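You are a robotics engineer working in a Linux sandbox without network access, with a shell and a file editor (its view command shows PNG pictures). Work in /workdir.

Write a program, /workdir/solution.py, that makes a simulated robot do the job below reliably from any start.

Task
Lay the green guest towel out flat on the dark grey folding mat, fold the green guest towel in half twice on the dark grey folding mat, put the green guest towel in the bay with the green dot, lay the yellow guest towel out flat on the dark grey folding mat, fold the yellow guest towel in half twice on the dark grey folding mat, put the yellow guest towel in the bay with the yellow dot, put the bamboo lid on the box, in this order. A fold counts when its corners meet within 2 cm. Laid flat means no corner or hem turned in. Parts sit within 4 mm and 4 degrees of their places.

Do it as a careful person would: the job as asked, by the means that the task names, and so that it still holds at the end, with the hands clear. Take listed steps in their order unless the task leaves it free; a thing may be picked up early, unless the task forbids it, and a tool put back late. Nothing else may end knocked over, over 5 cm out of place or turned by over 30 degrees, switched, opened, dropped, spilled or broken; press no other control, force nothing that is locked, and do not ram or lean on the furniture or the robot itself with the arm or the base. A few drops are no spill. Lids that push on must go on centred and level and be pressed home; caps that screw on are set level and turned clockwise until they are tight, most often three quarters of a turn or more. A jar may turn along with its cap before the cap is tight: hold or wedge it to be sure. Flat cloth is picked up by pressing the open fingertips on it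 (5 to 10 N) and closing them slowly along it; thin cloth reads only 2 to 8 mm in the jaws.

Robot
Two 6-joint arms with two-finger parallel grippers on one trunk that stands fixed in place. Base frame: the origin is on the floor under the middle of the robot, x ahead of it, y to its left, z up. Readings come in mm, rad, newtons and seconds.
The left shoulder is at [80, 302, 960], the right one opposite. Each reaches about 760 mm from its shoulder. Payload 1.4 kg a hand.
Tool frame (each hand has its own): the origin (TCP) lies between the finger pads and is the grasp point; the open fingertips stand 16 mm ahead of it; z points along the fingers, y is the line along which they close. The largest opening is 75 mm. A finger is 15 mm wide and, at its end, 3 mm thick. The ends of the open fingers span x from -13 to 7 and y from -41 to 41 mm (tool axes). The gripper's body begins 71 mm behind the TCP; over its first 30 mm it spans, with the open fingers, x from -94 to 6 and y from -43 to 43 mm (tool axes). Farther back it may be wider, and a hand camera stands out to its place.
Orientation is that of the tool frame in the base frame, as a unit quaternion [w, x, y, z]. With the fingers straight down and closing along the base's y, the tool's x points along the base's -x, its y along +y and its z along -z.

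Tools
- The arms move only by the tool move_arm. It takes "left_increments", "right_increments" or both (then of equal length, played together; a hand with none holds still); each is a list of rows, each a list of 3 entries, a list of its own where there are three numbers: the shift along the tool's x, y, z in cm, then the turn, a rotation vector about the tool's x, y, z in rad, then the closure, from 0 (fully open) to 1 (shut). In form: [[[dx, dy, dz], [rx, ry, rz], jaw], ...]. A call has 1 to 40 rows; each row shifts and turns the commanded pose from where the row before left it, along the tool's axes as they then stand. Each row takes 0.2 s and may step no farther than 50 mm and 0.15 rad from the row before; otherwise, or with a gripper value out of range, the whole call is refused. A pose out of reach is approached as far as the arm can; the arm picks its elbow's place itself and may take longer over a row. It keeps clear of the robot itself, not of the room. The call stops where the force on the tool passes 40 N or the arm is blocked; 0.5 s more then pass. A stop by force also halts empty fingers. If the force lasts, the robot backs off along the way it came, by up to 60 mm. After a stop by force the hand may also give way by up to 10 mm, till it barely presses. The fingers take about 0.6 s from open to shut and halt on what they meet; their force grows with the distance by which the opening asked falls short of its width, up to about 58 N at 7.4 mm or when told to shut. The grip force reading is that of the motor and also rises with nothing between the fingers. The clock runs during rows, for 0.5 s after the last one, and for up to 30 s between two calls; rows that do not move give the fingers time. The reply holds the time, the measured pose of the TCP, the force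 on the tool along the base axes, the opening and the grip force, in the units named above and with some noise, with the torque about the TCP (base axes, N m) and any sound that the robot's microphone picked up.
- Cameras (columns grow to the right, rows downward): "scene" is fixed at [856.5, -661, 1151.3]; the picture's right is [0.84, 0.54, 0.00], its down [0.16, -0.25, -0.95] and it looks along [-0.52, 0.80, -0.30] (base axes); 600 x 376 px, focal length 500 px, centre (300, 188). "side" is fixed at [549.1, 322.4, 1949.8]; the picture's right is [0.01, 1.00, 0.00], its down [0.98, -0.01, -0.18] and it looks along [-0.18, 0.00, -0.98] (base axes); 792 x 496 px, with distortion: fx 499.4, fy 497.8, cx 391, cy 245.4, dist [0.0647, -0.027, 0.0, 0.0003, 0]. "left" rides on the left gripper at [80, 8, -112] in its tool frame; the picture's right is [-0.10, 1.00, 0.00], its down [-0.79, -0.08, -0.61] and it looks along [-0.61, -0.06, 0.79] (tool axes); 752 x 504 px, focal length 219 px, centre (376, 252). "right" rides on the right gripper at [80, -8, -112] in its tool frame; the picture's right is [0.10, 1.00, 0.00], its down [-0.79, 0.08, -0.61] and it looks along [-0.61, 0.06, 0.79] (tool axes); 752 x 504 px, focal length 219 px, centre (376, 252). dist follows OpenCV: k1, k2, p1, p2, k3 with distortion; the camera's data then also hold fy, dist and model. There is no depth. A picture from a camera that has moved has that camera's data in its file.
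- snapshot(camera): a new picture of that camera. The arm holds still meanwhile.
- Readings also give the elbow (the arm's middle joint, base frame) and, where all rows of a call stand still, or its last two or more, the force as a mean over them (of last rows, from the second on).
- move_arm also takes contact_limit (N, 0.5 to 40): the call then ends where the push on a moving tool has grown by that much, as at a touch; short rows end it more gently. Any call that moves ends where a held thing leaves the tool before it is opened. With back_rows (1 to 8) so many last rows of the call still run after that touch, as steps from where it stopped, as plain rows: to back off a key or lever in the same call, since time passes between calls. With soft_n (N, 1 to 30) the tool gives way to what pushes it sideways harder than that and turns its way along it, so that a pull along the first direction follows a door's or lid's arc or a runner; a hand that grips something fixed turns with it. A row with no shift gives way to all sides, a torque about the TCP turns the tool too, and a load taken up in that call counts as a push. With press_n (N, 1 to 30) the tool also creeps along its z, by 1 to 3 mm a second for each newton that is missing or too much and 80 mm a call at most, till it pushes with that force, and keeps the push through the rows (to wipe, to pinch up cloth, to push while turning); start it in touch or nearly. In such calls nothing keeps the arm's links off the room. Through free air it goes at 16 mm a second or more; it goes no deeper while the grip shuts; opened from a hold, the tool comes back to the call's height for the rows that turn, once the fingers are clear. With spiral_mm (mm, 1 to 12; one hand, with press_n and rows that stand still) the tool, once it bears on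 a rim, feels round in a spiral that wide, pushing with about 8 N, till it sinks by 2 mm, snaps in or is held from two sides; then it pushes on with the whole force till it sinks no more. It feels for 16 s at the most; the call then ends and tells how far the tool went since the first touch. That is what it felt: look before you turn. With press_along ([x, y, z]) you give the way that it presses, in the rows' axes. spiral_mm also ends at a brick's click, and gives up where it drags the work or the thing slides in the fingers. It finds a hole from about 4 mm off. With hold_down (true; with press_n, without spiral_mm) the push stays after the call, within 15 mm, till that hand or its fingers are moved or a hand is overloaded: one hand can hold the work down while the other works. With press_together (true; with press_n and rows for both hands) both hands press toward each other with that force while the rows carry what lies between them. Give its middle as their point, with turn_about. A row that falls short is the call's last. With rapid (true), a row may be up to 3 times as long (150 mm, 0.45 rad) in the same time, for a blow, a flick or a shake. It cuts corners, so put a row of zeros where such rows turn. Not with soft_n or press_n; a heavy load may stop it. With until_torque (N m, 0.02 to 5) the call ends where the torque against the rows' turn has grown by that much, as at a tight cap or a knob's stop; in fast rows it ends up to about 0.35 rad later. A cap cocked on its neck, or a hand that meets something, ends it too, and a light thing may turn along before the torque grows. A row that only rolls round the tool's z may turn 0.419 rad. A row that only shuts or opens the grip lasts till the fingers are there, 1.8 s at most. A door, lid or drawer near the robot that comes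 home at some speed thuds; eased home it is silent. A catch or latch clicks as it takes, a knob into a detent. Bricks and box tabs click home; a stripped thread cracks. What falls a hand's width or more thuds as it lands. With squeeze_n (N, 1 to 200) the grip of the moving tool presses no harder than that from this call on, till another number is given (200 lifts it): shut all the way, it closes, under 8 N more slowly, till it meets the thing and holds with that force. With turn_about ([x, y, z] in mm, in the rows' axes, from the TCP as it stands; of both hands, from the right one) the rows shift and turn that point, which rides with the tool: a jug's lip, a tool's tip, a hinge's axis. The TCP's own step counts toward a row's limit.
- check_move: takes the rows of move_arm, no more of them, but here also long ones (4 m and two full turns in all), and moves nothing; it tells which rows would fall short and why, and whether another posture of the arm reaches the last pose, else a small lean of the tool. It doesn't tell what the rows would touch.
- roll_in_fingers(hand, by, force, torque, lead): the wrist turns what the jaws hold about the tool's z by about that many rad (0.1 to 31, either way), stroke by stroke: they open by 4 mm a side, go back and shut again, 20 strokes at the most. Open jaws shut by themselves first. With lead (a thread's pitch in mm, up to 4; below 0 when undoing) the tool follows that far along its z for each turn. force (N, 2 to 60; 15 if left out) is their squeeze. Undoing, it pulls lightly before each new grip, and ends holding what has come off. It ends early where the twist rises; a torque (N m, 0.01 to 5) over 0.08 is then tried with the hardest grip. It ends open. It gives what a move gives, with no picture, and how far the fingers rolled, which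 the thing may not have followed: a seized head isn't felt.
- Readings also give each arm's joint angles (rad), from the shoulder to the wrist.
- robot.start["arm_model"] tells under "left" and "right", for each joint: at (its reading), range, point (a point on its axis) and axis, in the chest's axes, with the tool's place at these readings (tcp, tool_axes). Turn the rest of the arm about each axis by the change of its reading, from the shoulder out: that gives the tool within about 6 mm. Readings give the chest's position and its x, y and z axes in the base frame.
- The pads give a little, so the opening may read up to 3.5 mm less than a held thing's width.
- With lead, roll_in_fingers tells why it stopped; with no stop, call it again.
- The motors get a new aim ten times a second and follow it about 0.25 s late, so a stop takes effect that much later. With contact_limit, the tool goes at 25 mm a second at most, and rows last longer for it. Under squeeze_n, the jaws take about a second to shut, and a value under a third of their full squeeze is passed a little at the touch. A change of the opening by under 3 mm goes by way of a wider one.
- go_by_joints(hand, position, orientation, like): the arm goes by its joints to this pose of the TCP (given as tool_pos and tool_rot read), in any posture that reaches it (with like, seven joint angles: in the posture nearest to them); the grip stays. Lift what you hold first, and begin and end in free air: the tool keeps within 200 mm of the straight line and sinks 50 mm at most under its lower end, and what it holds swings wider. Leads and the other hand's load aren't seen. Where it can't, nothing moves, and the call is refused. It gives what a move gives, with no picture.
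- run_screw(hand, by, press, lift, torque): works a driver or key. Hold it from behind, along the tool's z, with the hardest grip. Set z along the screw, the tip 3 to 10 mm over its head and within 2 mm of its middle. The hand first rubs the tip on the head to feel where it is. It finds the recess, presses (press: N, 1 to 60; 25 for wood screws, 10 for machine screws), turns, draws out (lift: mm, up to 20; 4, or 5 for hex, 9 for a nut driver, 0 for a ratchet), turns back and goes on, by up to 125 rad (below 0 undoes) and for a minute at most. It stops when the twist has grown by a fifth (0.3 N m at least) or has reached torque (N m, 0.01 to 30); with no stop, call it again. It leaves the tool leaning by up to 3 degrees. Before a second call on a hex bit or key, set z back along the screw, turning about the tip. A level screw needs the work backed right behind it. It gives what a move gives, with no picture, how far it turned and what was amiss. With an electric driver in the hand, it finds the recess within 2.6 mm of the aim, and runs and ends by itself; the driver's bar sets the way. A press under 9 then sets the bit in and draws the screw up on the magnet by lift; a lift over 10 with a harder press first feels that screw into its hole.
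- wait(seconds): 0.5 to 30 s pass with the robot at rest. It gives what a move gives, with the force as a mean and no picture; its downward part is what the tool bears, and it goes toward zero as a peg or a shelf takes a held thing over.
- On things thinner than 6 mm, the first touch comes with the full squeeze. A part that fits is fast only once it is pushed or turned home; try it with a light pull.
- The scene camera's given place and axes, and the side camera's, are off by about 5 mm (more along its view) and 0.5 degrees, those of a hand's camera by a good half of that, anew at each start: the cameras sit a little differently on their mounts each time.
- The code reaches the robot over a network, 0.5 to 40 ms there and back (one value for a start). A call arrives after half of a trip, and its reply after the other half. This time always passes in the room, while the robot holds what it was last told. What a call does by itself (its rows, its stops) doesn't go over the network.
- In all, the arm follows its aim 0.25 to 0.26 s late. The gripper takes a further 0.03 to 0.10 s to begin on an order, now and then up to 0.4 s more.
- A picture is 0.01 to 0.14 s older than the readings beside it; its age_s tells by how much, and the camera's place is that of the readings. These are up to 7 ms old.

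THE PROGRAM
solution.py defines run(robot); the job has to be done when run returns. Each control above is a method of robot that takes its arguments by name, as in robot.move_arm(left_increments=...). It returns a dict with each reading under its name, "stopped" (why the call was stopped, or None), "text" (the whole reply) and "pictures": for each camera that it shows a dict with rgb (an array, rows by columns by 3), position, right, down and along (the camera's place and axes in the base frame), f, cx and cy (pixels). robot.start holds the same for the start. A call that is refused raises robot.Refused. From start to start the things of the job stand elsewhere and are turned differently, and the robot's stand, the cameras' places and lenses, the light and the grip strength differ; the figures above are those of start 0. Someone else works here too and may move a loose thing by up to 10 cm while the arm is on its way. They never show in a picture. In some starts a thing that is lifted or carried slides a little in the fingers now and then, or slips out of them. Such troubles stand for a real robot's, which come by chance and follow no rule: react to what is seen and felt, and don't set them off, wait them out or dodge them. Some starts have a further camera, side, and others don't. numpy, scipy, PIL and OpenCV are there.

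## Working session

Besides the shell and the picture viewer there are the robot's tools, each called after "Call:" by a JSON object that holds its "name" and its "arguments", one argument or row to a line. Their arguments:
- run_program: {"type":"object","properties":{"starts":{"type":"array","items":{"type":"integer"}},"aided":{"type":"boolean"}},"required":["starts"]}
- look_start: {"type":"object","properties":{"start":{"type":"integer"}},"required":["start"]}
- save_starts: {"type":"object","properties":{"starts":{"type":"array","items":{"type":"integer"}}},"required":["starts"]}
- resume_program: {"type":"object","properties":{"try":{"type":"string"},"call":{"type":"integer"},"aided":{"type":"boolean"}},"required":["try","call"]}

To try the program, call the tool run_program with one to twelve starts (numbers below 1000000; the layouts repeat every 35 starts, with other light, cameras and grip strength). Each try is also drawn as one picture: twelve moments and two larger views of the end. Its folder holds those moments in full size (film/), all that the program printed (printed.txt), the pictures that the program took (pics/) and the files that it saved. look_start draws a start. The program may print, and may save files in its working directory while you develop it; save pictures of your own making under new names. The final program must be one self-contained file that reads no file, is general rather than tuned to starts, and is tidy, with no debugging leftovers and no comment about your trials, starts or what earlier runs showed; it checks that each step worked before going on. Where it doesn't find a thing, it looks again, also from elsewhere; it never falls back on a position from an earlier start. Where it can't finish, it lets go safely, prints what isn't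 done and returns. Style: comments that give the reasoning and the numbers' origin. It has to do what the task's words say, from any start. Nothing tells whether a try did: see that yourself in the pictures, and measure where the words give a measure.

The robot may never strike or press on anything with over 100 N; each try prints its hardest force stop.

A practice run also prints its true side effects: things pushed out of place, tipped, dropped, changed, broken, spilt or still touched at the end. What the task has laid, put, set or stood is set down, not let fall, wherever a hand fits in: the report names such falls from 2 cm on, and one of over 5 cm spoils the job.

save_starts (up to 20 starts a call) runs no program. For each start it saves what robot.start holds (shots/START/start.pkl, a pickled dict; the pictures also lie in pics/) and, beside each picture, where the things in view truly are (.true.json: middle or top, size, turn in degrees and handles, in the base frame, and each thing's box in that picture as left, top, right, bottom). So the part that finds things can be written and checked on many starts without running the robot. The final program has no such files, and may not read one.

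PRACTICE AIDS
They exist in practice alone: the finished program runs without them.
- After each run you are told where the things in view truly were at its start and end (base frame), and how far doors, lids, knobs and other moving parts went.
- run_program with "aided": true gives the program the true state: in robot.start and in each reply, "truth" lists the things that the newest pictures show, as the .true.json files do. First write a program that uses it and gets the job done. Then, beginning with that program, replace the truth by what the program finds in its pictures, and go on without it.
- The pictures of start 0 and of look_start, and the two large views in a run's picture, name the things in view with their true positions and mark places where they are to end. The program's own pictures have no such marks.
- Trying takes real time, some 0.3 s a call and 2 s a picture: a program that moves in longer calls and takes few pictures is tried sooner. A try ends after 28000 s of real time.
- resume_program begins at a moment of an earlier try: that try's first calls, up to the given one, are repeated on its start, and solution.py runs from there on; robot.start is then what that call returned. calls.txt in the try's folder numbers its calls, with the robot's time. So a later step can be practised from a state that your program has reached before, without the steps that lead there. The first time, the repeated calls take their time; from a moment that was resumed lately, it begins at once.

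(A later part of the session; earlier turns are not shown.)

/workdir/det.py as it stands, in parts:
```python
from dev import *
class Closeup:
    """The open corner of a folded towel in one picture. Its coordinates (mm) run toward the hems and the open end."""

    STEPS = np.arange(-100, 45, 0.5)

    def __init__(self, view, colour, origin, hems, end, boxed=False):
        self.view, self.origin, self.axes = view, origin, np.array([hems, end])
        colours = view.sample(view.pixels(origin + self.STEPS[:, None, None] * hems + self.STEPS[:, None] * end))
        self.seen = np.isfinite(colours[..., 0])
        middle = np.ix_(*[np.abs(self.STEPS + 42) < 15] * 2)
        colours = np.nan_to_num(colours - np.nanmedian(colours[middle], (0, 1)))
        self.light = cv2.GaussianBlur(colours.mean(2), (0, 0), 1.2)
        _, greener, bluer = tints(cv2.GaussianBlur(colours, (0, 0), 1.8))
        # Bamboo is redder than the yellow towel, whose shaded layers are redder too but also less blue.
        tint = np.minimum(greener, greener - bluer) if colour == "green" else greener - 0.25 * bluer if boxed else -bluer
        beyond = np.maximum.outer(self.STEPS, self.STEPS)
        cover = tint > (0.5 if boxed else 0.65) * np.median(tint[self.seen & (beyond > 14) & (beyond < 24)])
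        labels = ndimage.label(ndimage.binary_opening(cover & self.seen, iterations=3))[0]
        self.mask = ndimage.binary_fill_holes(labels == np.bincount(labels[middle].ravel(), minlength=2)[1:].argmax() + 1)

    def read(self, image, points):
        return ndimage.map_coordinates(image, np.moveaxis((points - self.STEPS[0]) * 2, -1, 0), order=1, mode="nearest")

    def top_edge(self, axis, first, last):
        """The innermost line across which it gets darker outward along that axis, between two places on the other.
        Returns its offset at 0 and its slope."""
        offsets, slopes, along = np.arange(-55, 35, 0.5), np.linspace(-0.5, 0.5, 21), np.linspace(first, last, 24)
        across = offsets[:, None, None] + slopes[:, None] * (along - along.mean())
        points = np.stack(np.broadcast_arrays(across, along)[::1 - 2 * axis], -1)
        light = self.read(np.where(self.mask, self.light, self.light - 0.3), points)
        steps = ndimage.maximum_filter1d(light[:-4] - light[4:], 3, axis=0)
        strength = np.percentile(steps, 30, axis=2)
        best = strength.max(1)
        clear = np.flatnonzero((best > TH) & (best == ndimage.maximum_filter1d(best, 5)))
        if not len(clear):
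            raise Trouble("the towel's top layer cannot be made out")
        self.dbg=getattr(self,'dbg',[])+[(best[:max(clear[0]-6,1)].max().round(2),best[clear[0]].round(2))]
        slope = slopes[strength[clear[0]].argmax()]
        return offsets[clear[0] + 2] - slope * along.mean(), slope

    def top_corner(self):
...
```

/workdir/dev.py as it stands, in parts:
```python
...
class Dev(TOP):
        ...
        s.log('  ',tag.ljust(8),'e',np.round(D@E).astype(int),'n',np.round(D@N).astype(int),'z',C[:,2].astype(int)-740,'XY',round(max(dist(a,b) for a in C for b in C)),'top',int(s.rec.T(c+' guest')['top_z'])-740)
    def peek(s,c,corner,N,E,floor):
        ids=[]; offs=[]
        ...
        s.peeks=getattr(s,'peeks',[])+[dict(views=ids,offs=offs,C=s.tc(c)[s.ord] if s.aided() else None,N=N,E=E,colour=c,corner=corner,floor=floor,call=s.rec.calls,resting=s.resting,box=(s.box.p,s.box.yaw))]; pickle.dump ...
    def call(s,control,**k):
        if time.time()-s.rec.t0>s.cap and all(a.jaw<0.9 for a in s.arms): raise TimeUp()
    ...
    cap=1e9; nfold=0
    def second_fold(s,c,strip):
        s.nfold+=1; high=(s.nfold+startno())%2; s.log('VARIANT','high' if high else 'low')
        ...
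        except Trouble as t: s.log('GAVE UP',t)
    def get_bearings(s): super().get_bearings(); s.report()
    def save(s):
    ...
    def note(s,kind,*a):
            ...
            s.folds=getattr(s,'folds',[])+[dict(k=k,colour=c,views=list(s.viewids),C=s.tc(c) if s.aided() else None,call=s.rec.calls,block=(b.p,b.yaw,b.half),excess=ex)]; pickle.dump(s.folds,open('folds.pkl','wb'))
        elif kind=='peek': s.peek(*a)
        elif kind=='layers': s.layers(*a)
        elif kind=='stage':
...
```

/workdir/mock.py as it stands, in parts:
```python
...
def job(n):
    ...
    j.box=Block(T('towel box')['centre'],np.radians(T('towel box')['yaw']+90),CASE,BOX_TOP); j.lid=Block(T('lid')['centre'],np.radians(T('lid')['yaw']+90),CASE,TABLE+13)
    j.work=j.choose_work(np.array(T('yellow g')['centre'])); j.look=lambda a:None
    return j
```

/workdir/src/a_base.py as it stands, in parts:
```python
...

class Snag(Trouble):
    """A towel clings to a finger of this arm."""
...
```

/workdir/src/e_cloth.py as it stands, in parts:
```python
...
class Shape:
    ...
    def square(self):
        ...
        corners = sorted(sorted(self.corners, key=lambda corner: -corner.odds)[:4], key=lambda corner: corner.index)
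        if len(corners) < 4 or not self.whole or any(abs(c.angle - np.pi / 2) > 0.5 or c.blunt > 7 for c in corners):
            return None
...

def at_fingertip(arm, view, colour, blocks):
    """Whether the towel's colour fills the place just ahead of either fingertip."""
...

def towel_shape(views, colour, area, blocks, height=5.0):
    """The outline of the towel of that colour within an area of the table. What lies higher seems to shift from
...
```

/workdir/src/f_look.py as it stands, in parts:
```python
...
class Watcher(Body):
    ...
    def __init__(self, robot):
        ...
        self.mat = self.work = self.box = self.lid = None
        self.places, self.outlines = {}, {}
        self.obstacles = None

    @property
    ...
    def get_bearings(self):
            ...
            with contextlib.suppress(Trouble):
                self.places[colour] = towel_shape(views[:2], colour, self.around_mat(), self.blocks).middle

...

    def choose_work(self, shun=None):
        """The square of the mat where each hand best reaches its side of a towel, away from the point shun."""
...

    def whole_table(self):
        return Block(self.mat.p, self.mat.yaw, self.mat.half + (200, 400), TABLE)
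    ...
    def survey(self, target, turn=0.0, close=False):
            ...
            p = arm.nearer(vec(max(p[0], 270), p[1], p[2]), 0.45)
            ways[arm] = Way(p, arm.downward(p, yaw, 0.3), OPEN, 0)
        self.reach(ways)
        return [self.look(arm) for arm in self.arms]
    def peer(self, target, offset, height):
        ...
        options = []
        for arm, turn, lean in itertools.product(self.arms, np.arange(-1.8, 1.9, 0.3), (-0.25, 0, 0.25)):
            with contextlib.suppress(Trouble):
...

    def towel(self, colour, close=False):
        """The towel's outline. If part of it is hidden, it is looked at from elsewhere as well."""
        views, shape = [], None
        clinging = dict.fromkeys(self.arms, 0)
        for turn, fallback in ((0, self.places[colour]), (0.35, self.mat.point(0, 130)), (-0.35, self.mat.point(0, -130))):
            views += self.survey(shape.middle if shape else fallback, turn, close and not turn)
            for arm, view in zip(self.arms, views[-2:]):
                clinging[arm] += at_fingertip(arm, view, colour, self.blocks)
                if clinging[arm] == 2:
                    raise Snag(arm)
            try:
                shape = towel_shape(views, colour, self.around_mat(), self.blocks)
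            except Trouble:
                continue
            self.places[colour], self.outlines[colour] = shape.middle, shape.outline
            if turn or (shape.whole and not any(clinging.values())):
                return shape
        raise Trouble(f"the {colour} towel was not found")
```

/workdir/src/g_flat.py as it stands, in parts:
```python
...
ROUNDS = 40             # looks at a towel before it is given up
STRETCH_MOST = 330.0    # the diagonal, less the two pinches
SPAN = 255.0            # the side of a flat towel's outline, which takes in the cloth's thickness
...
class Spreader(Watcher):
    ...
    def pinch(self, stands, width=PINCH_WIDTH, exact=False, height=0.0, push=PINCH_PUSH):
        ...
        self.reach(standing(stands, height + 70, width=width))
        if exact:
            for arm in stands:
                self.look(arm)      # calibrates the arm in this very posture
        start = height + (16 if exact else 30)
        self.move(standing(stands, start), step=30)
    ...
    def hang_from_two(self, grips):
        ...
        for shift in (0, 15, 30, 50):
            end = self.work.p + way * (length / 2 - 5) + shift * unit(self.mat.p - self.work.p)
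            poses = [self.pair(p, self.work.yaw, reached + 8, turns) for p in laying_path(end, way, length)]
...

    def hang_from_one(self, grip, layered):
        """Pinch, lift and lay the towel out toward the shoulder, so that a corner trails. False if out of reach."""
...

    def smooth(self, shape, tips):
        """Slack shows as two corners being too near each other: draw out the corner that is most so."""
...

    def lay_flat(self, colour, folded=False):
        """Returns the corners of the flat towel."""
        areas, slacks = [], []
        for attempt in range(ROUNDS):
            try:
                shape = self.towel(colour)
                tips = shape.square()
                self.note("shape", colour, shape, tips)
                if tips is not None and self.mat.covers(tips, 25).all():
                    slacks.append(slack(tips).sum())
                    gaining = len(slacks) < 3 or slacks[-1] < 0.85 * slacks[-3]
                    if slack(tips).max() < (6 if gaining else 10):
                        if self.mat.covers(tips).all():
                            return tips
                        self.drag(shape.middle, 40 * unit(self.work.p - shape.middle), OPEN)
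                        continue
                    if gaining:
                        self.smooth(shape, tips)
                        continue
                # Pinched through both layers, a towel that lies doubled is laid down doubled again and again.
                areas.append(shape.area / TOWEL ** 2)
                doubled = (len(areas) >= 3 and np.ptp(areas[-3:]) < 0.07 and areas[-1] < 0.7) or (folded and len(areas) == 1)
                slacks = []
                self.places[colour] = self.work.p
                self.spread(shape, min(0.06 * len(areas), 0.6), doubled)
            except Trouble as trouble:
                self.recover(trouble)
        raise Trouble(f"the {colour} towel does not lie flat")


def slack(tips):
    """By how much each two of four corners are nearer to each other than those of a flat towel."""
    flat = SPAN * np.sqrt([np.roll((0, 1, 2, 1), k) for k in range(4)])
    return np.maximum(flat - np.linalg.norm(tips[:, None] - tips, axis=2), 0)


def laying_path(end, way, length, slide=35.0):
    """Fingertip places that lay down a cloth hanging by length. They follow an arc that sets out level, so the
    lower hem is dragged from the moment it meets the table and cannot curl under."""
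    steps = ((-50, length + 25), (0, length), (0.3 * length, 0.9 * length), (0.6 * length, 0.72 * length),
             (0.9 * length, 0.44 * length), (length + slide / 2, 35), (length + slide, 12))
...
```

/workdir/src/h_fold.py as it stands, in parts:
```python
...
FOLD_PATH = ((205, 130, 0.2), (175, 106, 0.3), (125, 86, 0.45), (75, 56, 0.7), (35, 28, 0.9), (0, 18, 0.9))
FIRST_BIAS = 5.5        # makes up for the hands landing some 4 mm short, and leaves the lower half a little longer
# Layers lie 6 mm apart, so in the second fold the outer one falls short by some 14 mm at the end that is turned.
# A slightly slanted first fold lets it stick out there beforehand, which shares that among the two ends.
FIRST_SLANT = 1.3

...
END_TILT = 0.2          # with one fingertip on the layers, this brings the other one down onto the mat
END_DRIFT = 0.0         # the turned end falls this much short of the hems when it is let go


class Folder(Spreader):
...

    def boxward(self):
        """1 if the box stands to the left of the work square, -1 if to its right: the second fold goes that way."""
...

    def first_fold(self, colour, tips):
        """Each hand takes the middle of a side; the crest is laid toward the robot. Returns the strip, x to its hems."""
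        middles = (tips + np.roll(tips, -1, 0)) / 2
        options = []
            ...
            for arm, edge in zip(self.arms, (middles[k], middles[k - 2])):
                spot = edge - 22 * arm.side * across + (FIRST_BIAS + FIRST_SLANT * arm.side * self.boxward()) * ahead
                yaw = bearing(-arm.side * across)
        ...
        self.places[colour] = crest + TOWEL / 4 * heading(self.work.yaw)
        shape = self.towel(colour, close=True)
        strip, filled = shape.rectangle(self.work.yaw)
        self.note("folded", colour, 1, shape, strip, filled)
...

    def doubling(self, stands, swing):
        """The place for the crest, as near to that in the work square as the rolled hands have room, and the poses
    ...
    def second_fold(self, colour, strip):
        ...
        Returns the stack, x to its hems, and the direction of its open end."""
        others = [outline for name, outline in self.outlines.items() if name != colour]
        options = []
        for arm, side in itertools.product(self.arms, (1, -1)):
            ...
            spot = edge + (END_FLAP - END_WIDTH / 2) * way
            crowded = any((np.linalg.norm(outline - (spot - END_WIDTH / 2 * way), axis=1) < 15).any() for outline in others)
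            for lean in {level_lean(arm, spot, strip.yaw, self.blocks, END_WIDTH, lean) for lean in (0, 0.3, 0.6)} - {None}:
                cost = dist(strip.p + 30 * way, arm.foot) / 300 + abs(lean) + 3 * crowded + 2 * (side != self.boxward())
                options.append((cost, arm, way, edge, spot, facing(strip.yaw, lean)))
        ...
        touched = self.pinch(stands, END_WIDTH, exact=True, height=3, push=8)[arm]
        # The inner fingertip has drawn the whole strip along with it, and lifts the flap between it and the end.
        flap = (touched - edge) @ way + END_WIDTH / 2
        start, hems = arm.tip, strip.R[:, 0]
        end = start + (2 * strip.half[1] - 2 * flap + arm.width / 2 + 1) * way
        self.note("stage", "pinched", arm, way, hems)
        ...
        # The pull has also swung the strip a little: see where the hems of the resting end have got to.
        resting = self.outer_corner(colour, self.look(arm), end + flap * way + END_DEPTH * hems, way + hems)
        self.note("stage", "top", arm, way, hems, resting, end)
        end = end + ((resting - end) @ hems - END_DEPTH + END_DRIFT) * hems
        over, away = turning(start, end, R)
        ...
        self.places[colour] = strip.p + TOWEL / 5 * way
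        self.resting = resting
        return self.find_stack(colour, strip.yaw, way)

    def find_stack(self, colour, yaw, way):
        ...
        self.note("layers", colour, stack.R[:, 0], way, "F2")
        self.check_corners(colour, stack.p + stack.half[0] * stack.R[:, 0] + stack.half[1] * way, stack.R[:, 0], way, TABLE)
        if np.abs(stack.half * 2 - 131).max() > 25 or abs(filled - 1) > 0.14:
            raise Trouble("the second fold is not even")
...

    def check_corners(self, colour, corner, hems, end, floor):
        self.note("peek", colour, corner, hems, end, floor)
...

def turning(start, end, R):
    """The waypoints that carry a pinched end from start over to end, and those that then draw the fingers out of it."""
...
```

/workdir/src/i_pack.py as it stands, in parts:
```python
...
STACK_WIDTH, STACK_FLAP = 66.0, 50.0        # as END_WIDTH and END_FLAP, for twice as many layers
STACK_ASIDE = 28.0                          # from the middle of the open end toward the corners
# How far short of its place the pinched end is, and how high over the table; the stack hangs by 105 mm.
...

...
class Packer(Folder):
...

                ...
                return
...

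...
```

```bash
cd /workdir; cp -r src src_061; python - <<'E'
import re
def edit(f,pairs):
    s=open('src/'+f).read()
    for a,b in pairs:
        if isinstance(a,tuple):
            i=s.index(a[0]); j=s.index(a[1],i) if a[1] else len(s); s=s[:i]+b+s[j:]
        else:
            assert s.count(a)==1,(f,a,s.count(a)); s=s.replace(a,b)
    open('src/'+f,'w').write(s)
edit('a_base.py',[('''class Snag(Trouble):''','''class Lost(Trouble):
    """A towel is nowhere on or round the mat."""


class Snag(Trouble):''')])
edit('e_cloth.py',[
("if len(corners) < 4 or not self.whole or any(","if len(corners) < 4 or any("),
(("def at_fingertip(","def towel_shape("),'''def at_fingertip(arm, view, second, colour):
    """Whether the towel's colour fills the place just ahead of either fingertip, while a second view shows none
    on the table behind that place."""
    p, R = arm.pose
    patch = vec(*[(0, arm.width / 2 - inward, ahead) for inward in (0, 4, 8) for ahead in (30, 40, 50)])
    near = np.array([patch, patch * (1, -1, 1)]) @ R.T + p
    behind = view.p + (near - view.p) * (view.p[2] - TABLE) / np.maximum(view.p[2] - near[..., 2:], 1)
    own, other = (np.nan_to_num(cloth(v.sample(v.pixels(points)), colour)).mean(1) for v, points in ((view, near), (second, behind)))
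    return bool(((own > 0.6) & (other < 0.3)).any())


'''),
])
open('src/e_cloth.py','a').write('''

class Closeup:
    """The open corner of a folded towel in one picture, from about above it. The origin is where the top layer's
    corner is expected; the coordinates (mm) run toward the hems and toward the open end."""

    STEPS = np.arange(-100, 45, 0.5)

    def __init__(self, view, colour, origin, hems, end, boxed):
        self.view, self.origin, self.axes = view, origin, np.array([hems, end])
        colours = view.sample(view.pixels(origin + self.STEPS[:, None, None] * hems + self.STEPS[:, None] * end))
        self.seen = np.isfinite(colours[..., 0])
        middle = np.ix_(*[np.abs(self.STEPS + 42) < 15] * 2)
        beyond = self.seen & (np.abs(np.maximum.outer(self.STEPS, self.STEPS) - 19) < 5)
        if not (self.seen[middle].any() and beyond.any()):
            raise Trouble("the towel's corner is hidden")
        colours = np.nan_to_num(colours - np.nanmedian(colours[middle], (0, 1)))
        self.light = cv2.GaussianBlur(colours.mean(2), (0, 0), 1.2)
        _, greener, bluer = tints(cv2.GaussianBlur(colours, (0, 0), 1.8))
        # Bamboo is redder than the yellow towel, whose shaded layers are redder too but also less blue.
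        tint = np.minimum(greener, greener - bluer) if colour == "green" else greener - 0.25 * bluer if boxed else -bluer
        cover = tint > (0.5 if boxed else 0.65) * np.median(tint[beyond])
        labels = ndimage.label(ndimage.binary_opening(cover & self.seen, iterations=3))[0]
        self.mask = ndimage.binary_fill_holes(labels == np.bincount(labels[middle].ravel(), minlength=2)[1:].argmax() + 1)
        if self.mask[middle].sum() < 0.5 * self.seen[middle].sum() or self.mask[beyond].mean() > 0.5:
            raise Trouble("the folded towel is not where it was laid")

    def read(self, image, points):
        return ndimage.map_coordinates(np.float32(image), np.moveaxis((points - self.STEPS[0]) * 2, -1, 0), order=1, mode="nearest")

    def lines(self, axis, other):
        """Offsets, slopes and points of short lines across that axis, which end 4 mm short of a place on the other."""
        offsets, slopes, along = np.arange(-55, 35, 0.5), np.linspace(-0.5, 0.5, 21), np.linspace(-13, 13, 24)
        across = offsets[:, None, None] + slopes[:, None] * along
        return offsets, slopes, np.stack(np.broadcast_arrays(across, along + other - 17)[::1 - 2 * axis], -1)

    def top_edge(self, axis, other):
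        """Where on that axis the innermost line lies across which it gets darker outward. The top layer's edge makes
        a step of 0.2 or more within 2 mm; wrinkles and grain stay under 0.085."""
        offsets, slopes, points = self.lines(axis, other)
        light = self.read(np.where(self.mask, self.light, self.light - 0.3), points)
        strength = np.percentile(ndimage.maximum_filter1d(light[:-4] - light[4:], 3, axis=0), 30, axis=2)
        best = strength.max(1)
        clear = np.flatnonzero((best > 0.085) & (best == ndimage.maximum_filter1d(best, 5)))
        if not len(clear):
            raise Trouble("the towel's top layer cannot be made out")
        return offsets[clear[0]] + 17 * slopes[strength[clear[0]].argmax()]

    def outer_edge(self, axis, other):
        """Where on that axis the line lies along which the outline runs."""
        offsets, slopes, points = self.lines(axis, other)
        cover = self.read(self.mask, points).mean(2)
        k, slope = np.unravel_index((cover[:-4] - cover[4:]).argmax(), cover[4:].shape)
        return offsets[k + 2] + 12 * slopes[slope]

    def tips(self):
        """The points at which the outline juts out toward the hems and the end."""
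        contour = max(cv2.findContours(np.uint8(self.mask), cv2.RETR_EXTERNAL, cv2.CHAIN_APPROX_NONE)[0], key=len)
        points = ndimage.gaussian_filter1d(contour[:, 0, ::-1] / 2 + self.STEPS[0], 1.5, axis=0, mode="wrap")
        sides = [np.roll(points, way, 0) - points for way in (-10, 10)]
        jut = -sum(side / np.maximum(np.linalg.norm(side, axis=1, keepdims=True), 0.1) for side in sides)
        sharp = np.linalg.norm(jut, axis=1)         # 1.4 at a right angle
        outward = ((self.read(ndimage.minimum_filter(self.seen, 15), points) > 0.9) & (self.read(self.mask, points - 2 * jut) > 0.5)
                   & (jut.sum(1) > 1.1 * sharp) & (sharp > 0.4) & (points > -70).all(1))
        if not outward.any():
            raise Trouble("the towel's corner cannot be made out")
        outmost = points[outward][points[outward].sum(1).argmax()]
        near = outward & (np.linalg.norm(points - outmost, axis=1) < 30) & (sharp > 0.65)
        return [outmost, *points[near & (sharp == ndimage.maximum_filter1d(sharp, 11, mode="wrap"))]]

    def corners(self, drop):
        """The top layer's corner, and those that show of the layers that lie by about drop below it."""
        top = vec(0, -25)
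        for axis in (0, 1, 0, 1):
            top[axis] = self.top_edge(axis, top[1 - axis])
        tips = self.tips()
        # A layer that sticks out along one side has its corner at least that far out, even if no tip shows.
        lower = np.array(tips + [(top[0] - 3, self.outer_edge(1, min(top[0], tips[0][0]) - 4))])
        eye = self.view.p - self.origin
        lower = lower + (lower - self.axes @ eye) * drop / eye[2]
        return self.origin + np.vstack([top, lower]) @ self.axes


def farthest(points):
    return max(dist(a, b) for a in points for b in points)
''')
edit('f_look.py',[
("        self.places, self.outlines = {}, {}\n","        self.places, self.outlines = {}, {}\n        self.waiting = None         # the colour of a towel that lies on the mat until its turn comes\n"),
(("    def choose_work(","    def whole_table("),'''    def choose_work(self):
        """The square of the mat where each hand best reaches its side of a towel. The hands need 60 mm beside the box;
        while another towel waits, the square keeps to the box's half of the mat."""
        def cost(square):
            reach = max(dist(square.point(x, 100 * arm.side), arm.foot) for arm in self.arms for x in (-100, 100))
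            near = square.corners()[:, 0].min()
            tight = sum(max(0, 60 - block.gap(square.corners())) for block in self.blocks)
            crowded = max(0, 85 - self.mat.local(square.p)[1] * self.boxward(self.mat)) if self.waiting else 0
            return reach + 2 * max(0, 295 - near) + 2 * tight + 1.5 * crowded

        return min((Block(self.mat.point(x, y), self.mat.yaw + turn, (TOWEL / 2, TOWEL / 2), TABLE)
                    for x in range(-40, 41, 10) for y in range(-105, 106, 10) for turn in (0, -np.pi / 2, np.pi / 2)), key=cost)

    def boxward(self, block):
        """1 if the box stands to the left of that block, -1 if to its right."""
        return 1 if block.local(self.box.p)[1] > 0 else -1

'''),
("""            ways[arm] = Way(p, arm.downward(p, yaw, 0.3), OPEN, 0)
""","""            # The camera stands 110 mm behind and 85 mm over the TCP; the target is to show well short of the fingers.
            sight = np.arctan2((target - p) @ heading(yaw) + 110, p[2] + 85 - TABLE)
            ways[arm] = Way(p, arm.downward(p, yaw, np.clip(sight - 0.15, 0.2, 0.55)), OPEN, 0)
"""),
("np.arange(-1.8, 1.9, 0.3), (-0.25, 0, 0.25)","np.arange(-2.0, 2.1, 0.25), (-0.25, 0, 0.25)"),
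(("    def towel(self",None),'''    def towel(self, colour, close=False):
        """The towel's outline. If part of it is hidden, it is looked at from elsewhere as well."""
        views, shape = [], None
        clinging = dict.fromkeys(self.arms, 0)
        for turn, fallback in ((0, self.places[colour]), (0.35, self.mat.point(0, 130)), (-0.35, self.mat.point(0, -130))):
            views += self.survey(shape.middle if shape else fallback, turn, close and not turn)
            pair = [view.without(self.blocks) for view in views[-2:]]
            for arm, view, second in zip(self.arms, pair, pair[::-1]):
                clinging[arm] += at_fingertip(arm, view, second, colour)
                if clinging[arm] == 2:
                    raise Snag(arm)
            if self.waiting not in (None, colour):
                with contextlib.suppress(Trouble):
                    self.outline_in(views, self.waiting)
            try:
                shape = self.outline_in(views, colour)
            except Trouble:
                continue
            if turn or (shape.whole and not any(clinging.values())):
                return shape
        raise Lost(f"the {colour} towel was not found")

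    def outline_in(self, views, colour):
        shape = towel_shape(views, colour, self.around_mat(), self.blocks)
        self.places[colour], self.outlines[colour] = shape.middle, shape.outline
        return shape

    def apart_from_other(self, colour, spot):
        """How far a spot is from the outline of the other towel; negative on that towel."""
        return min((-cv2.pointPolygonTest(np.float32(outline[:, :2]), tuple(spot[:2]), True)
                    for name, outline in self.outlines.items() if name != colour), default=np.inf)
'''),
("self.places[colour] = towel_shape(views[:2], colour, self.around_mat(), self.blocks).middle","self.outline_in(views[:2], colour)"),
])
edit('g_flat.py',[
("STRETCH_MOST =","ELBOW_ROOM = 55.0       # round a flat towel, for the fingertip that stands beside it in the second fold\nSTRETCH_MOST ="),
("""        if exact:
            for arm in stands:
                self.look(arm)      # calibrates the arm in this very posture
""","""        for arm in stands:
            self.look(arm)          # calibrates the arm in this very posture
"""),
("""            end = self.work.p + way * (length / 2 - 5) + shift""","""            end = self.work.p + 97 * way + shift"""),
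(("    def hang_from_one(","    def smooth("),'''    def pinch_with_one(self, grips, layered=False):
        """Pinch the first of these grips that a hand reaches, and return that arm; None if there is none."""
        for grip in grips:
            options = [(cost + dist(grip.spot, arm.foot) / 200 + 0.3 * abs(wrap(yaw - arm.outward(grip.spot))), arm, R)
                       for arm in self.arms for cost, yaw, R in self.stances(arm, grip)]
            for _, arm, R in sorted(options, key=lambda option: option[0])[:8]:
                stands = {arm: (grip.spot, R)}
                if self.route(standing(stands, 70, width=PINCH_WIDTH), [standing(stands, 0, push=PINCH_PUSH)]):
                    (self.peel if layered else self.pinch)(stands)
                    return arm
        return None

    def trail(self, arm, end=None, way=None):
        """Lift what the hand holds and lay it out along way, so that a corner trails; by default across the work
        square toward the shoulder."""
        if end is None:
            way = -heading(self.work.yaw - arm.side * 0.9)
            end = self.work.p + 130 * way
        rise = 300 if self.box.covers(arm.tip) else 200
        path = [arm.nearer(p + TIP * UP, 1.1) for p in [at(arm.tip, TABLE + rise)] + laying_path(end, way, 310, slide=10)]
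        self.move({arm: [Way(p, arm.downward(p)) for p in path]}, step=35)
        self.check_hold([arm])
        self.release([arm])

    def ranked(self, colour, choices, whim):
        """The choices of grips, best first. Near the other towel the fingers would take both. whim varies the order,
        lest a bad choice repeat."""
        def odds(choice):
            crowded = any(self.apart_from_other(colour, grip.spot) < 45 for grip in choice[1])
            return choice[0] * self.random.lognormal(0, whim) * (0.01 if crowded else 1)

        return [grips for _, grips in sorted(choices, key=odds, reverse=True)]

    def spread(self, colour, shape, whim, singly):
        """One round of taking the towel up and laying it down."""
        for grips in self.ranked(colour, [choice for choice in grip_choices(shape) if len(choice[1]) == 1 or not singly], whim):
            self.note("choice", 0, [(g.spot, g.corner) for g in grips])
            if len(grips) == 2:
                if self.hang_from_two(grips):
                    return
            elif arm := self.pinch_with_one(grips, singly):
                self.trail(arm)
                return
        raise Trouble("no hand reaches the towel")

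    def drag(self, spot, shift, width=0.0, push=3.0):
        """Press the fingertips on the cloth and slide it along; open ones stand across the way."""
        stop = spot + shift + 10 * unit(shift)      # the hand trails its command by about a centimetre while it rubs
        options = [(dist(spot, arm.foot) / 200 + abs(lean) + (2 * abs(wrap(yaw - bearing(shift), np.pi)) if width else abs(turn)),
                    arm, facing(yaw, lean))
                   for arm in self.arms for turn in np.arange(-1.5, 1.6, 0.25) for yaw in [arm.outward(spot) + turn]
                   for lean in [level_lean(arm, stop, yaw, self.blocks, width)]
                   if lean is not None and can_stand(arm, touching(spot, facing(yaw, lean)), facing(yaw, lean), self.blocks, width, push)]
        for _, arm, R in sorted(options, key=lambda option: option[0])[:8]:
            stands = {arm: (spot, R)}
            if route := self.route(standing(stands, 70, width=width), [standing(stands, 0, push=push), standing({arm: (stop, R)}, 0)]):
                break
        else:
            raise Trouble("no hand reaches the towel")
        self.move(route, rest=1)
        self.move(standing(stands, 20), step=30)
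        self.settle([arm], 3.0)
        level = self.touch_down(stands, 20, 0, push)[arm]
        self.move({arm: Way(touching(stop, R, level))}, step=12, rest=1)
        self.move({arm: [Way(arm.goal[0] - 10 * unit(shift), push=0), Way(touching(spot + shift, R, 70))]}, step=30)

    def intrusion(self, margin):
        """The way out, and how deep each point of the waiting towel's outline is in the work square and this margin."""
        outline = self.outlines.get(self.waiting, np.zeros((0, 3)))
        away = -self.boxward(self.mat) * self.mat.R[:, 1]
        return away, (TOWEL / 2 + margin - (outline - self.work.p) @ away) * self.work.covers(outline, margin)

    def make_room(self, whim):
        """Get the waiting towel out of the way: slide it a little, or lay it out, long and narrow, along the mat's edge."""
        shape = self.towel(self.waiting)
        away, depths = self.intrusion(ELBOW_ROOM)
        self.note("room", self.waiting, shape, depths.max())
        deepest = shape.outline[depths > depths.max() - 15].mean(0)
        if depths.max() > 45:
            way = self.mat.R[:, 0] * -np.sign(self.mat.R[0, 0])
            end = self.mat.p + (MAT[1] - 75) * away + 150 * way
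            while end[0] < 295:     # nearer than this, the hand would meet the robot
                end = end - 5 * way
            choices = [choice for choice in grip_choices(shape) if len(choice[1]) == 1]
            if arm := self.pinch_with_one(grip for grip, in self.ranked(self.waiting, choices, whim)):
                self.trail(arm, end, way)
                self.places[self.waiting] = end - 130 * way
                self.outlines.pop(self.waiting)
                return
        if depths.max() > 0:
            self.drag(deepest + 30 * unit(away + unit(shape.middle - deepest)), away * min(depths.max() + 10, 70), OPEN)

'''),
(("    def lay_flat(","def slack("),'''    def lay_flat(self, colour, folded=False):
        """Returns the corners of the flat towel."""
        areas, slacks, clearings = [], [], 0
        for _ in range(ROUNDS):
            try:
                shape = self.towel(colour)
                tips = shape.square()
                self.note("shape", colour, shape, tips)
                margin = ELBOW_ROOM if tips is not None or not areas else 10
                if clearings < 5 and self.intrusion(margin)[1].max(initial=0) > 10:
                    clearings += 1
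                    self.make_room(0.1 * clearings)
                    continue
                if tips is not None:
                    way = self.work.p - shape.middle
                    astray = not (shape.whole and self.mat.covers(tips).all() and self.box.gap(tips) > 30)
                    if np.linalg.norm(way) > (12 if astray else 65):
                        # Pulled by its leading edge, it stays flat.
                        self.drag(shape.middle + 90 * unit(way), unit(way) * min(np.linalg.norm(way), 90), OPEN)
                        continue
                    slacks.append(slack(tips).sum())
                    gaining = len(slacks) < 3 or slacks[-1] < 0.85 * slacks[-3]
                    if slack(tips).max() < (6 if gaining else 10) and self.mat.covers(tips).all():
                        return tips
                    if gaining:
                        self.smooth(shape, tips)
                        continue
                # Pinched through both layers, a towel that lies doubled is laid down doubled again and again.
                areas.append(shape.area / TOWEL ** 2)
                doubled = (len(areas) >= 3 and np.ptp(areas[-3:]) < 0.07 and areas[-1] < 0.7) or (folded and len(areas) == 1)
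                slacks = []
                self.places[colour] = self.work.p
                self.spread(colour, shape, min(0.06 * len(areas), 0.6), doubled)
            except Lost:
                raise
            except Trouble as trouble:
                self.recover(trouble)
        raise Trouble(f"the {colour} towel does not lie flat")


'''),
])
edit('h_fold.py',[
("FIRST_BIAS = 5.5 ","FIRST_BIAS = 6.5 "),("FIRST_SLANT = 1.3","FIRST_SLANT = 2.5"),("by some 14 mm","by some 18 mm"),
("END_DRIFT = 0.0         # the turned end falls this much short of the hems when it is let go\n","END_EXTRA = 8.0         # the turned end is carried this much beyond its place, as it falls back when it is let go\nLAYER = 6.0             # height of one layer\n"),
(("    def boxward(","    def first_fold("),'''    tolerance = 0.0         # how far apart the corners that show may be in the present try

'''),
("self.boxward())","self.boxward(self.work))") if False else ("FIRST_SLANT * arm.side * self.boxward())","FIRST_SLANT * arm.side * self.boxward(self.work))"),
("2 * (side != self.boxward())","2 * (side != self.boxward(self.work))"),
(("        shape = self.towel(colour, close=True)\n        strip","    def doubling("),'''        strip = self.find_strip(colour)
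        for end in (strip.R[:, 1], -strip.R[:, 1]):
            # What the first fold is off by, the second one inherits.
            corner = at(strip.point(strip.half[0], 0) + strip.half[1] * end, TABLE + 2 * LAYER)
            self.check_corners(self.open_corners(colour, corner, strip.R[:, 0], end, LAYER), self.tolerance - 2)
        return strip

    def find_strip(self, colour):
        shape = self.towel(colour, close=True)
        strip, filled = shape.rectangle(self.work.yaw)
        self.note("folded", colour, 1, shape, strip, filled)
        if abs(strip.half[0] * 2 - 128) > 9 or abs(strip.half[1] * 2 - SPAN) > 10 or abs(filled - 1) > 0.06:
            raise Trouble("the first fold is not even")
        return strip

'''),
("Returns the strip, x to its hems.\"\"\"\n        middles","Returns the strip, x to its hems.\"\"\"\n        middles"),
("""        others = [outline for name, outline in self.outlines.items() if name != colour]
""",""),
("crowded = any((np.linalg.norm(outline - (spot - END_WIDTH / 2 * way), axis=1) < 15).any() for outline in others)","crowded = self.apart_from_other(colour, spot - END_WIDTH / 2 * way) < 20"),
("""        # The inner fingertip has drawn""","""        if arm.width < 5:       # the doubled flap is four thicknesses of 2 mm
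            raise Slip("the end of the strip is not wholly in the fingers")
        # The inner fingertip has drawn"""),
("arm.width / 2 + 1) * way","arm.width / 2 + END_EXTRA) * way"),
("end + flap * way + END_DEPTH * hems","end + flap * way + END_DEPTH * hems"),
(" - END_DEPTH + END_DRIFT) * hems"," - END_DEPTH) * hems"),
("""        self.resting = resting
        return self.find_stack(colour, strip.yaw, way)
""","""        stack, way = self.find_stack(colour, strip.yaw, way)
        corner = at(stack.point(stack.half[0] - 3, 0) + stack.half[1] * way, TABLE + 4.3 * LAYER)
        corners = self.open_corners(colour, corner, stack.R[:, 0], way, 2 * LAYER)
        self.note("resting", resting)
        # The resting corners may be hidden now; where they were seen before is good to about 4 mm.
        self.check_corners(np.vstack([corners, resting + 4 * unit(corners.mean(0) - resting) * (1, 1, 0)]), self.tolerance)
        return stack, way
"""),
("""        self.check_corners(colour, stack.p + stack.half[0] * stack.R[:, 0] + stack.half[1] * way, stack.R[:, 0], way, TABLE)
""",""),
(("    def check_corners(","def turning("),'''    def open_corners(self, colour, corner, hems, end, drop):
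        """The corners that show near that one, of which the lower ones lie by about drop below it. From a little
        outside, each layer's edge shows as a dark band; where that is out of reach, it is looked at from farther in."""
        boxed = self.box.covers(corner)
        for outward, height in itertools.product((12, 0, -20, -45), (215, 190) if boxed else (175,)):
            with contextlib.suppress(Trouble):
                view = self.peer(corner - 10 * (hems + end), (outward + 10) * (hems + end), height)
                self.note("closeup", colour, corner, hems, end, boxed, drop, outward)
                corners = Closeup(view, colour, corner, hems, end, boxed).corners(drop)
                self.note("corners", corners)
                return corners
        raise Trouble("the folded towel's corners cannot be made out")

    def check_corners(self, corners, tolerance):
        self.note("apart", farthest(corners), tolerance)
        if farthest(corners) > tolerance:
            raise Trouble(f"the towel's corners lie {farthest(corners):.0f} mm apart")

    def fold_twice(self, colour, tips):
        """Returns the stack, x to its hems, and the direction of its open end."""
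        strip = self.first_fold(colour, tips)
        for _ in range(2):
            try:
                return self.second_fold(colour, strip)
            except Slip as slip:
                self.recover(slip)
                strip = self.find_strip(colour)
        return self.second_fold(colour, strip)


'''),
])
edit('i_pack.py',[
("STACK_ASIDE = 28.0                          # from the middle of the open end toward the corners\n","""STACK_ASIDE = 28.0                          # from the middle of the open end toward the corners
STACK_SKEW = 0.19                           # held off its middle, the stack hangs askew by this angle
"""),
("""    def bay(self, colour):""","""    open_corner = None      # of the towel last laid in a bay: the directions of its hems and of its open end

    def bay(self, colour):"""),
("""            shifts = sorted((self.mat.R @ vec(x, y, 0) for x in range(-100, 101, 25) for y in range(-100, 101, 25)), key=np.linalg.norm)
            for shift in shifts[1:]:
                there = Block(stack.p + shift, stack.yaw, stack.half, TABLE)
                if self.mat.covers(there.corners()).all() and self.stow_options(colour, there, end):
""","""            shifts = sorted((self.mat.R @ vec(x, y, 0) for x in range(-120, 121, 40) for y in range(-120, 121, 40)), key=np.linalg.norm)
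            for shift in shifts[1:]:
                there = Block(stack.p + shift, stack.yaw, stack.half, TABLE)
                if (self.mat.covers(there.corners()).all() and self.apart_from_other(colour, there.p) > 100
                        and self.stowing(colour, there, end)):
"""),
(("    def stow_options(","    def find_lid("),'''    def stowing(self, colour, stack, end):
        """The best way to take a stack to its bay, None if there is none: the hand's stand on the stack, its waypoints
        to over the bay, down into it and out again, and the turn from the stack's place to the bay."""
        hems, inner = stack.R[:, 0], inner_fingertip(stack, end)
        spot = stack.p + inner + STACK_WIDTH / 2 * end
        skew = STACK_SKEW * np.sign(np.cross(end, hems)[2])
        options = []
        for arm, yaw in itertools.product(self.arms, (stack.yaw, stack.yaw + np.pi)):
            take = level_lean(arm, spot, yaw, self.blocks, STACK_WIDTH + 8, 0, 8)
            for quarter in range(4 * (take is not None)):
                turn = wrap(self.box.yaw + quarter * np.pi / 2 - stack.yaw)
                grip = self.bay(colour) + rot(UP * turn) @ (inner + 6 * end - 5 * hems)     # the stack lands centred
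                way = rot(UP * (turn + skew)) @ end
                put = level_lean(arm, grip + 18 * way, yaw + turn + skew, walls(self.box), 50, take, 18)
                if put is not None:
                    options.append((abs(take) + abs(put) + 0.3 * abs(turn), arm, facing(yaw, take),
                                    facing(yaw + turn + skew, put), grip, way, rot(UP * turn)))
        for cost, arm, take, put, grip, way, turn in sorted(options, key=lambda option: option[0]):
            stands = {arm: (spot, tipped(take, -end, END_TILT))}
            over = [Way(touching(spot - 35 * end, take, 70), take, 0, 0), Way(touching(spot - 80 * end, take, 185)),
                    Way(touching(grip - 72 * way, put, 185), put)]
            down = [Way(touching(grip - short * way, put, height)) for short, height in STOW_PATH]
            # The inner finger stays while they open, so that the flap can only fall outward.
            out = [Way(touching(grip + beyond * way, put, height), width=45) for beyond, height in ((18, 26), (26, 86), (26, 136))]
            with self.among(walls(self.box) + [self.lid]):
                if self.route(standing(stands, 70, width=STACK_WIDTH),
                              [standing(stands, 8, push=9)] + [{arm: pose} for pose in over + down + out]):
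                    self.note('stow', arm.name, cost, take[:, 2], put[:, 2], turn[0])
                    return stands, over, down, out, turn
        return None

    def stow(self, colour, stack, end):
        """Pinch the stack's open end as that of the strip before, which locks its four layers together near their
        corners. It hangs from there, and is laid into its bay with the creased side first."""
        stowing = self.stowing(colour, stack, end)
        if stowing is None:
            return False
        stands, over, down, out, turn = stowing
        arm, = stands
        self.pinch(stands, STACK_WIDTH, height=8, push=9)
        self.places[colour] = self.work.p
        with self.among(walls(self.box)):
            try:
                self.move({arm: over}, step=30, rest=1)
                self.check_hold([arm])
                self.look(arm)
                self.note("over bay", colour, turn @ stack.R[:, 0], turn @ end)
                self.settle([arm], 2.0)
                self.move({arm: down}, step=15)
                self.settle([arm], 3.0)
            except Trouble:
                if arm.width > 1.5:
                    self.trail(arm)
                raise
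            self.open_corner = turn @ stack.R[:, 0], turn @ end
            self.move({arm: out[0]}, rows=4, rest=1)
            self.move({arm: out[1:]}, step=15)
        self.outlines.pop(colour)
        self.note("stowed", colour, *self.open_corner)
        return True

    def check_bay(self, colour):
        corner = at(self.bay(colour) + 60 * sum(self.open_corner), BOX_FLOOR + 4.3 * LAYER)
        self.check_corners(self.open_corners(colour, corner, *self.open_corner, 2 * LAYER), self.tolerance)

    def take_out(self, colour):
        """Pinch the top layer in the bay, toward its corner, and lay the towel out on the mat."""
        spot = self.bay(colour) + 15 * sum(self.open_corner or ())
        options = [(abs(lean) + dist(spot, arm.foot) / 1000, arm, facing(yaw, lean)) for arm in self.arms
                   for yaw in self.box.yaw + np.arange(4) * np.pi / 2
                   for lean in [level_lean(arm, spot, yaw, walls(self.box), PINCH_WIDTH, 0.1, 12)] if lean is not None]
        if not options:
            raise Trouble("no hand reaches into the bay")
        _, arm, R = min(options, key=lambda option: option[0])
        with self.among(walls(self.box)):
            self.peel({arm: (spot, R)}, 14)
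            self.places[colour], self.open_corner = self.work.p, None
            self.trail(arm)

'''),
])
edit('j_job.py',[
(("class Job(","    def work_through("),'''# How far apart the corners that show may be, try by try. Hidden ones add some 2 mm, so the task's 20 mm are met by
# the first figures; the last ones settle for less rather than leave the towel out of the box.
TOLERANCES = (17,) * 6 + (18, 18, 19, 20, 25, 60)


class Job(Packer):

    def do_towel(self, colour, waiting):
        """Flat, folded twice, into its bay; whatever comes out uneven is begun again from the flat towel."""
        self.waiting, self.open_corner = waiting, None
        self.work = self.choose_work()
        self.note("work", self.mat.local(self.work.p)[:2])
        folded = boxed = False
        for self.tolerance in TOLERANCES:
            try:
                if boxed:
                    boxed = False
                    self.take_out(colour)
                tips = self.lay_flat(colour, folded)
                folded = True
                self.put_away(colour, *self.fold_twice(colour, tips))
                boxed = True
                self.check_bay(colour)
                return
            except Trouble as trouble:
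                # A towel that is not on the table has slipped out of the fingers in its bay.
                boxed = boxed or (folded and isinstance(trouble, Lost))
                self.recover(trouble)
        raise Trouble(f"the {colour} towel is not folded and in its bay")

'''),
])
E
python build.py /tmp/x.py; python -m pyflakes /tmp/x.py 2>&1 | head
```

```text
2198 lines
python3.13: No module named pyflakes
```

```bash
cd /workdir; python - <<'E'
s=open('src/g_flat.py').read()
s=s.replace('''        shape = self.towel(self.waiting)
        away, depths''','''        self.outlines.pop(self.waiting)
        try:
            shape = self.towel(self.waiting)
        except Lost:
            return                  # it lies under the other one
        away, depths''')
open('src/g_flat.py','w').write(s)
s=open('dev.py').read()
i=s.index("    def peek("); j=s.index("    def call(")
s=s[:i]+'''    def open_corners(s,c,corner,N,E,drop):
        r=super().open_corners(c,corner,N,E,drop)
        if drop>LAYER:
            try: s.peer(corner-128*N,10*E,215 if s.box.covers(corner) else 175); s.closeups[-1]['crease']=s.rec.n; pickle.dump(s.closeups,open('closeups.pkl','wb'))
            except Trouble as t: pass
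        return r
'''+s[j:]
i=s.index("    def second_fold("); j=s.index("    def get_bearings(")
s=s[:i]+'''    def job(s,cap):
        s.cap=cap
        try: s.work_through(); s.log('FINISHED')
        except TimeUp: s.log('time up')
        except Exception: import traceback; s.log('CRASH',traceback.format_exc())
    def take_out(s,c): s.log('TAKE OUT'); return super().take_out(c)
'''+s[j:]
s=s.replace("        elif kind=='peek': s.peek(*a)\n",'''        elif kind=='closeup':
            s.closeups=getattr(s,'closeups',[])+[dict(zip('colour corner N E boxed drop outward'.split(),a),view=s.rec.n,call=s.rec.calls,C=s.tc(a[0]) if s.aided() else None)]; pickle.dump(s.closeups,open('closeups.pkl','wb'))
        elif kind=='corners': s.closeups[-1]['seen']=a[0]
        elif kind=='resting': s.closeups[-1]['resting']=a[0]; pickle.dump(s.closeups,open('closeups.pkl','wb'))
        elif kind=='apart':
            f=s.closeups[-1]; C=f['C']
            if C is not None and f['drop']==LAYER: C=C[np.argsort([dist(c,f['corner']) for c in C])[:2]]
            s.log('CHECK','bay' if f['boxed'] else 'strip' if f['drop']==LAYER else 'stack','#%d'%s.rec.calls,'seen',round(a[0]),'only',round(farthest(f['seen'])),'true',round(farthest(C)) if C is not None else '?','tol',a[1],'out',f['outward'])
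''')
open('dev.py','w').write(s)
s=open('mock.py').read()
s=s.replace("j.work=j.choose_work(np.array(T('yellow g')['centre']))","j.waiting='yellow'; j.work=j.choose_work()")
open('mock.py','w').write(s)
E
cat > t8.py <<'E'
from mock import *
import sys
for n in map(int,sys.argv[1:]):
  j=job(n); out=[]
  if j.box.local(j.mat.point(-100,0))[0]>0: j.box=Block(j.box.p,j.box.yaw+np.pi,CASE,BOX_TOP)
  for col in COLOURS:
    j.waiting='yellow' if col=='green' else None; j.work=j.choose_work(); r='%s w%s'%(col[0],j.mat.local(j.work.p)[:2].round().astype(int).tolist())
    N,E=heading(j.work.yaw),heading(j.work.yaw+np.pi/2)*j.boxward(j.work)
    got={}
    def fs(c): raise Slip('x')
    j.find_strip=fs
    try: j.first_fold(col,np.array([j.work.point(127*x,127*y) for x,y in((1,1),(-1,1),(-1,-1),(1,-1))]))
    except Slip: pass
    except Trouble as t: r+=' F1:'+str(t)
    strip=Block(j.places.get(col,j.work.p),j.work.yaw,(64,127),TABLE); r+=' s%s'%j.work.local(strip.p)[:2].round().astype(int).tolist()
    def peek(corner,N,E,boxed):
        for o,h in itertools.product((12,0,-20,-45),(215,190) if boxed else (175,)):
            try: j.peer(corner-10*(N+E),(o+10)*(N+E),h); return '' if o==12 else '(%d)'%o
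            except Trouble: pass
        return '(NO)'
    for e in (E,-E): r+=peek(at(strip.point(64,0)+127*e,752),N,e,False)
    stack=Block(strip.p+37*E,strip.yaw,(65,65),TABLE); r+=' '+peek(at(stack.p+63*(N+E),765),N,E,False)
    j.outlines={col:0}; notes=[]; j.note=lambda *a:notes.append(a)
    try: ok=j.stow(col,stack,E); r+='S' if ok else 'NOSTOW'
    except Trouble as t: r+=' '+str(t); ok=False
    if ok:
        a=notes[0]; r+=' %s %.2f t%d'%(a[1][0],a[2],np.degrees(-np.arctan2(a[5][1],a[5][0])))
        r+=peek(at(j.bay(col)+60*sum(j.open_corner),772),*j.open_corner,True)
        try: j.take_out(col)
        except Trouble as t: r+=' TAKE:'+str(t)
    out.append(r.ljust(48))
  print(str(n).ljust(3),j.mat.p[:2].astype(int),'box',int(np.degrees(wrap(j.box.yaw-j.mat.yaw))),*out,flush=True)
E
(python t8.py $(seq 0 17) > /tmp/a.txt 2>&1 &  python t8.py $(seq 18 34) > /tmp/b.txt 2>&1; wait); cat /tmp/a.txt /tmp/b.txt
```

```text
0   [431 368] box 0 g w[40, -15] F1:the hands do not reach the towel's sides s[0, 0] NOSTOW y w[-40, -105] F1:the hands do not reach the towel's sides s[0, 0] NOSTOW
1   [465 -95] box 0 g w[-40, 85] s[12, 0] NOSTOW                     y w[-40, 85] s[12, 0] NOSTOW                    
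2   [415   5] box 0 g w[10, 85] s[32, -30] NOSTOW                    y w[10, -5] s[12, 0] NOSTOW                     
3   [465 -95] box 0 g w[-40, 85] s[12, 0] NOSTOW                     y w[-40, 85] s[12, 0] NOSTOW                    
4   [465 -95] box 0 g w[-40, 85] s[12, 0] NOSTOW                     y w[-40, 85] s[12, 0] NOSTOW                    
5   [415 -45] box 0 g w[10, 85] s[12, 0] NOSTOW                      y w[10, 45] s[12, 0] NOSTOW                     
6   [415 -95] box 0 g w[10, 85] s[12, 0] NOSTOW                      y w[10, 85] s[12, 0] NOSTOW                     
7   [465   5] box 0 g w[-40, 85] s[32, -30] NOSTOW                   y w[-40, -5] s[12, 0] NOSTOW                    
8   [415 -45] box 0 g w[10, 85] s[12, 0] NOSTOW                      y w[10, 45] s[12, 0] NOSTOW                     
9   [ 415 -145] box 0 g w[10, 85] s[22, 20] NOSTOW                     y w[10, 85] s[22, 20] NOSTOW                    
10  [365 -95] box 0 g w[40, 85] s[32, 0] NOSTOW                      y w[40, 85] s[32, 0] NOSTOW                     
11  [ 365 -145] box 0 g w[40, 85] s[42, 20] NOSTOW                     y w[40, 85] s[42, 20] NOSTOW                    
12  [465 -45] box 0 g w[-40, 85] s[12, 0] NOSTOW                     y w[-40, 45] s[12, 0] NOSTOW                    
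13  [465   5] box 0 g w[-40, 85] s[32, -30] NOSTOW                   y w[-40, -5] s[12, 0] NOSTOW                    
14  [365   5] box 0 g w[40, 85] s[52, -30] NOSTOW                    y w[40, -5] s[32, 0] NOSTOW                     
15  [365 -45] box 0 g w[40, 85] s[32, 0] NOSTOW                      y w[40, 45] s[32, 0] NOSTOW                     
16  [ 465 -145] box 0 g w[-40, 85] s[22, 20] NOSTOW                    y w[-40, 85] s[22, 20] NOSTOW                   
17  [415 -45] box 0 g w[10, 85] s[12, 0] NOSTOW                      y w[10, 45] s[12, 0] NOSTOW                     
18  [465 -95] box 0 g w[-40, 85] s[12, 0] NOSTOW                     y w[-40, 85] s[12, 0] NOSTOW                    
19  [465 -45] box 0 g w[-40, 85] s[12, 0] NOSTOW                     y w[-40, 45] s[12, 0] NOSTOW                    
20  [515 -95] box 0 g w[-40, 85] s[-38, 0] NOSTOW                    y w[-40, 85] s[-38, 0] NOSTOW                   
21  [ 465 -145] box 0 g w[-40, 85] s[22, 20] NOSTOW                    y w[-40, 85] s[22, 20] NOSTOW                   
22  [ 415 -145] box 0 g w[10, 85] s[22, 20] NOSTOW                     y w[10, 85] s[22, 20] NOSTOW                    
23  [465   5] box 0 g w[-40, 85] s[32, -30] NOSTOW                   y w[-40, -5] s[12, 0] NOSTOW                    
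24  [ 465 -145] box 0 g w[-40, 85] s[22, 20] NOSTOW                    y w[-40, 85] s[22, 20] NOSTOW                   
25  [465   5] box 0 g w[-40, 85] s[32, -30] NOSTOW                   y w[-40, -5] s[12, 0] NOSTOW                    
26  [ 415 -145] box 0 g w[10, 85] s[22, 20] NOSTOW                     y w[10, 85] s[22, 20] NOSTOW                    
27  [ 415 -145] box 0 g w[10, 85] s[22, 20] NOSTOW                     y w[10, 85] s[22, 20] NOSTOW                    
28  [465 -95] box 0 g w[-40, 85] s[12, 0] NOSTOW                     y w[-40, 85] s[12, 0] NOSTOW                    
29  [ 465 -145] box 0 g w[-40, 85] s[22, 20] NOSTOW                    y w[-40, 85] s[22, 20] NOSTOW                   
30  [ 415 -145] box 0 g w[10, 85] s[22, 20] NOSTOW                     y w[10, 85] s[22, 20] NOSTOW                    
31  [365 -45] box 0 g w[40, 85] s[32, 0] NOSTOW                      y w[40, 45] s[32, 0] NOSTOW                     
32  [ 415 -145] box 0 g w[10, 85] s[22, 20] NOSTOW                     y w[10, 85] s[22, 20] NOSTOW                    
33  [465 -95] box 0 g w[-40, 85] s[12, 0] NOSTOW                     y w[-40, 85] s[12, 0] NOSTOW                    
34  [465 -45] box 0 g w[-40, 85] s[12, 0] NOSTOW                     y w[-40, 45] s[12, 0] NOSTOW                    
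```

```bash
cd /workdir; cat > t9.py <<'E'
from mock import *
j=job(4); N,E=heading(j.work.yaw),heading(j.work.yaw+np.pi/2)
stack=Block(j.work.point(12,37),j.work.yaw,(65,65),TABLE)
op=j.plan
def plan(ways,*a,**k):
    try: return op(ways,*a,**k)
    except Trouble as t:
        for n in range(1,len(ways[j.left])+1):
            try: op({x:w[:n] for x,w in ways.items()},*a,**k)
            except Trouble as u: print(n,len(ways[j.left]),u); break
        raise
j.plan=plan
print(j.stowing('green',stack,E) is not None)
E
python t9.py | head -30
```

```text
False
```

```bash
cd /workdir; cat > t9.py <<'E'
from mock import *
j=job(4); N,E=heading(j.work.yaw),heading(j.work.yaw+np.pi/2)
stack=Block(j.work.point(12,37),j.work.yaw,(65,65),TABLE); end=E; arm=j.left
hems, inner = stack.R[:, 0], inner_fingertip(stack, end)
spot = stack.p + inner + STACK_WIDTH / 2 * end
print(j.box.p,j.box.yaw,spot)
for yaw in (0,np.pi): print(level_lean(arm, spot, yaw, j.blocks, STACK_WIDTH + 8, 0, 8))
for sk in (0,-.19):
 for e in (2,6):
  grip=j.bay('green')+inner+e*end-5*hems; way=rot(UP*sk)@end; R=facing(sk,0)
  print(sk,e,level_lean(arm, grip + 18 * way, sk, walls(j.box), 50, 0, 18),[round(w.gap(hand_points(touching(grip+18*way,R,18),R,50)),1) for w in walls(j.box)])
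E
python t9.py | head -30
```

```text
[470. 265. 740.] 0.0 [465.  75. 740.]
5.551115123125783e-17
None
0 2 5.551115123125783e-17 [74.7, 7.2, 93.0, 5.4, 139.2]
0 6 None [78.6, 3.9, 93.0, 5.4, 139.2]
-0.19 2 0.07500000000000012 [61.7, 6.9, 92.3, 3.0, 128.7]
-0.19 6 None [65.3, 3.7, 92.3, 3.0, 128.7]
```

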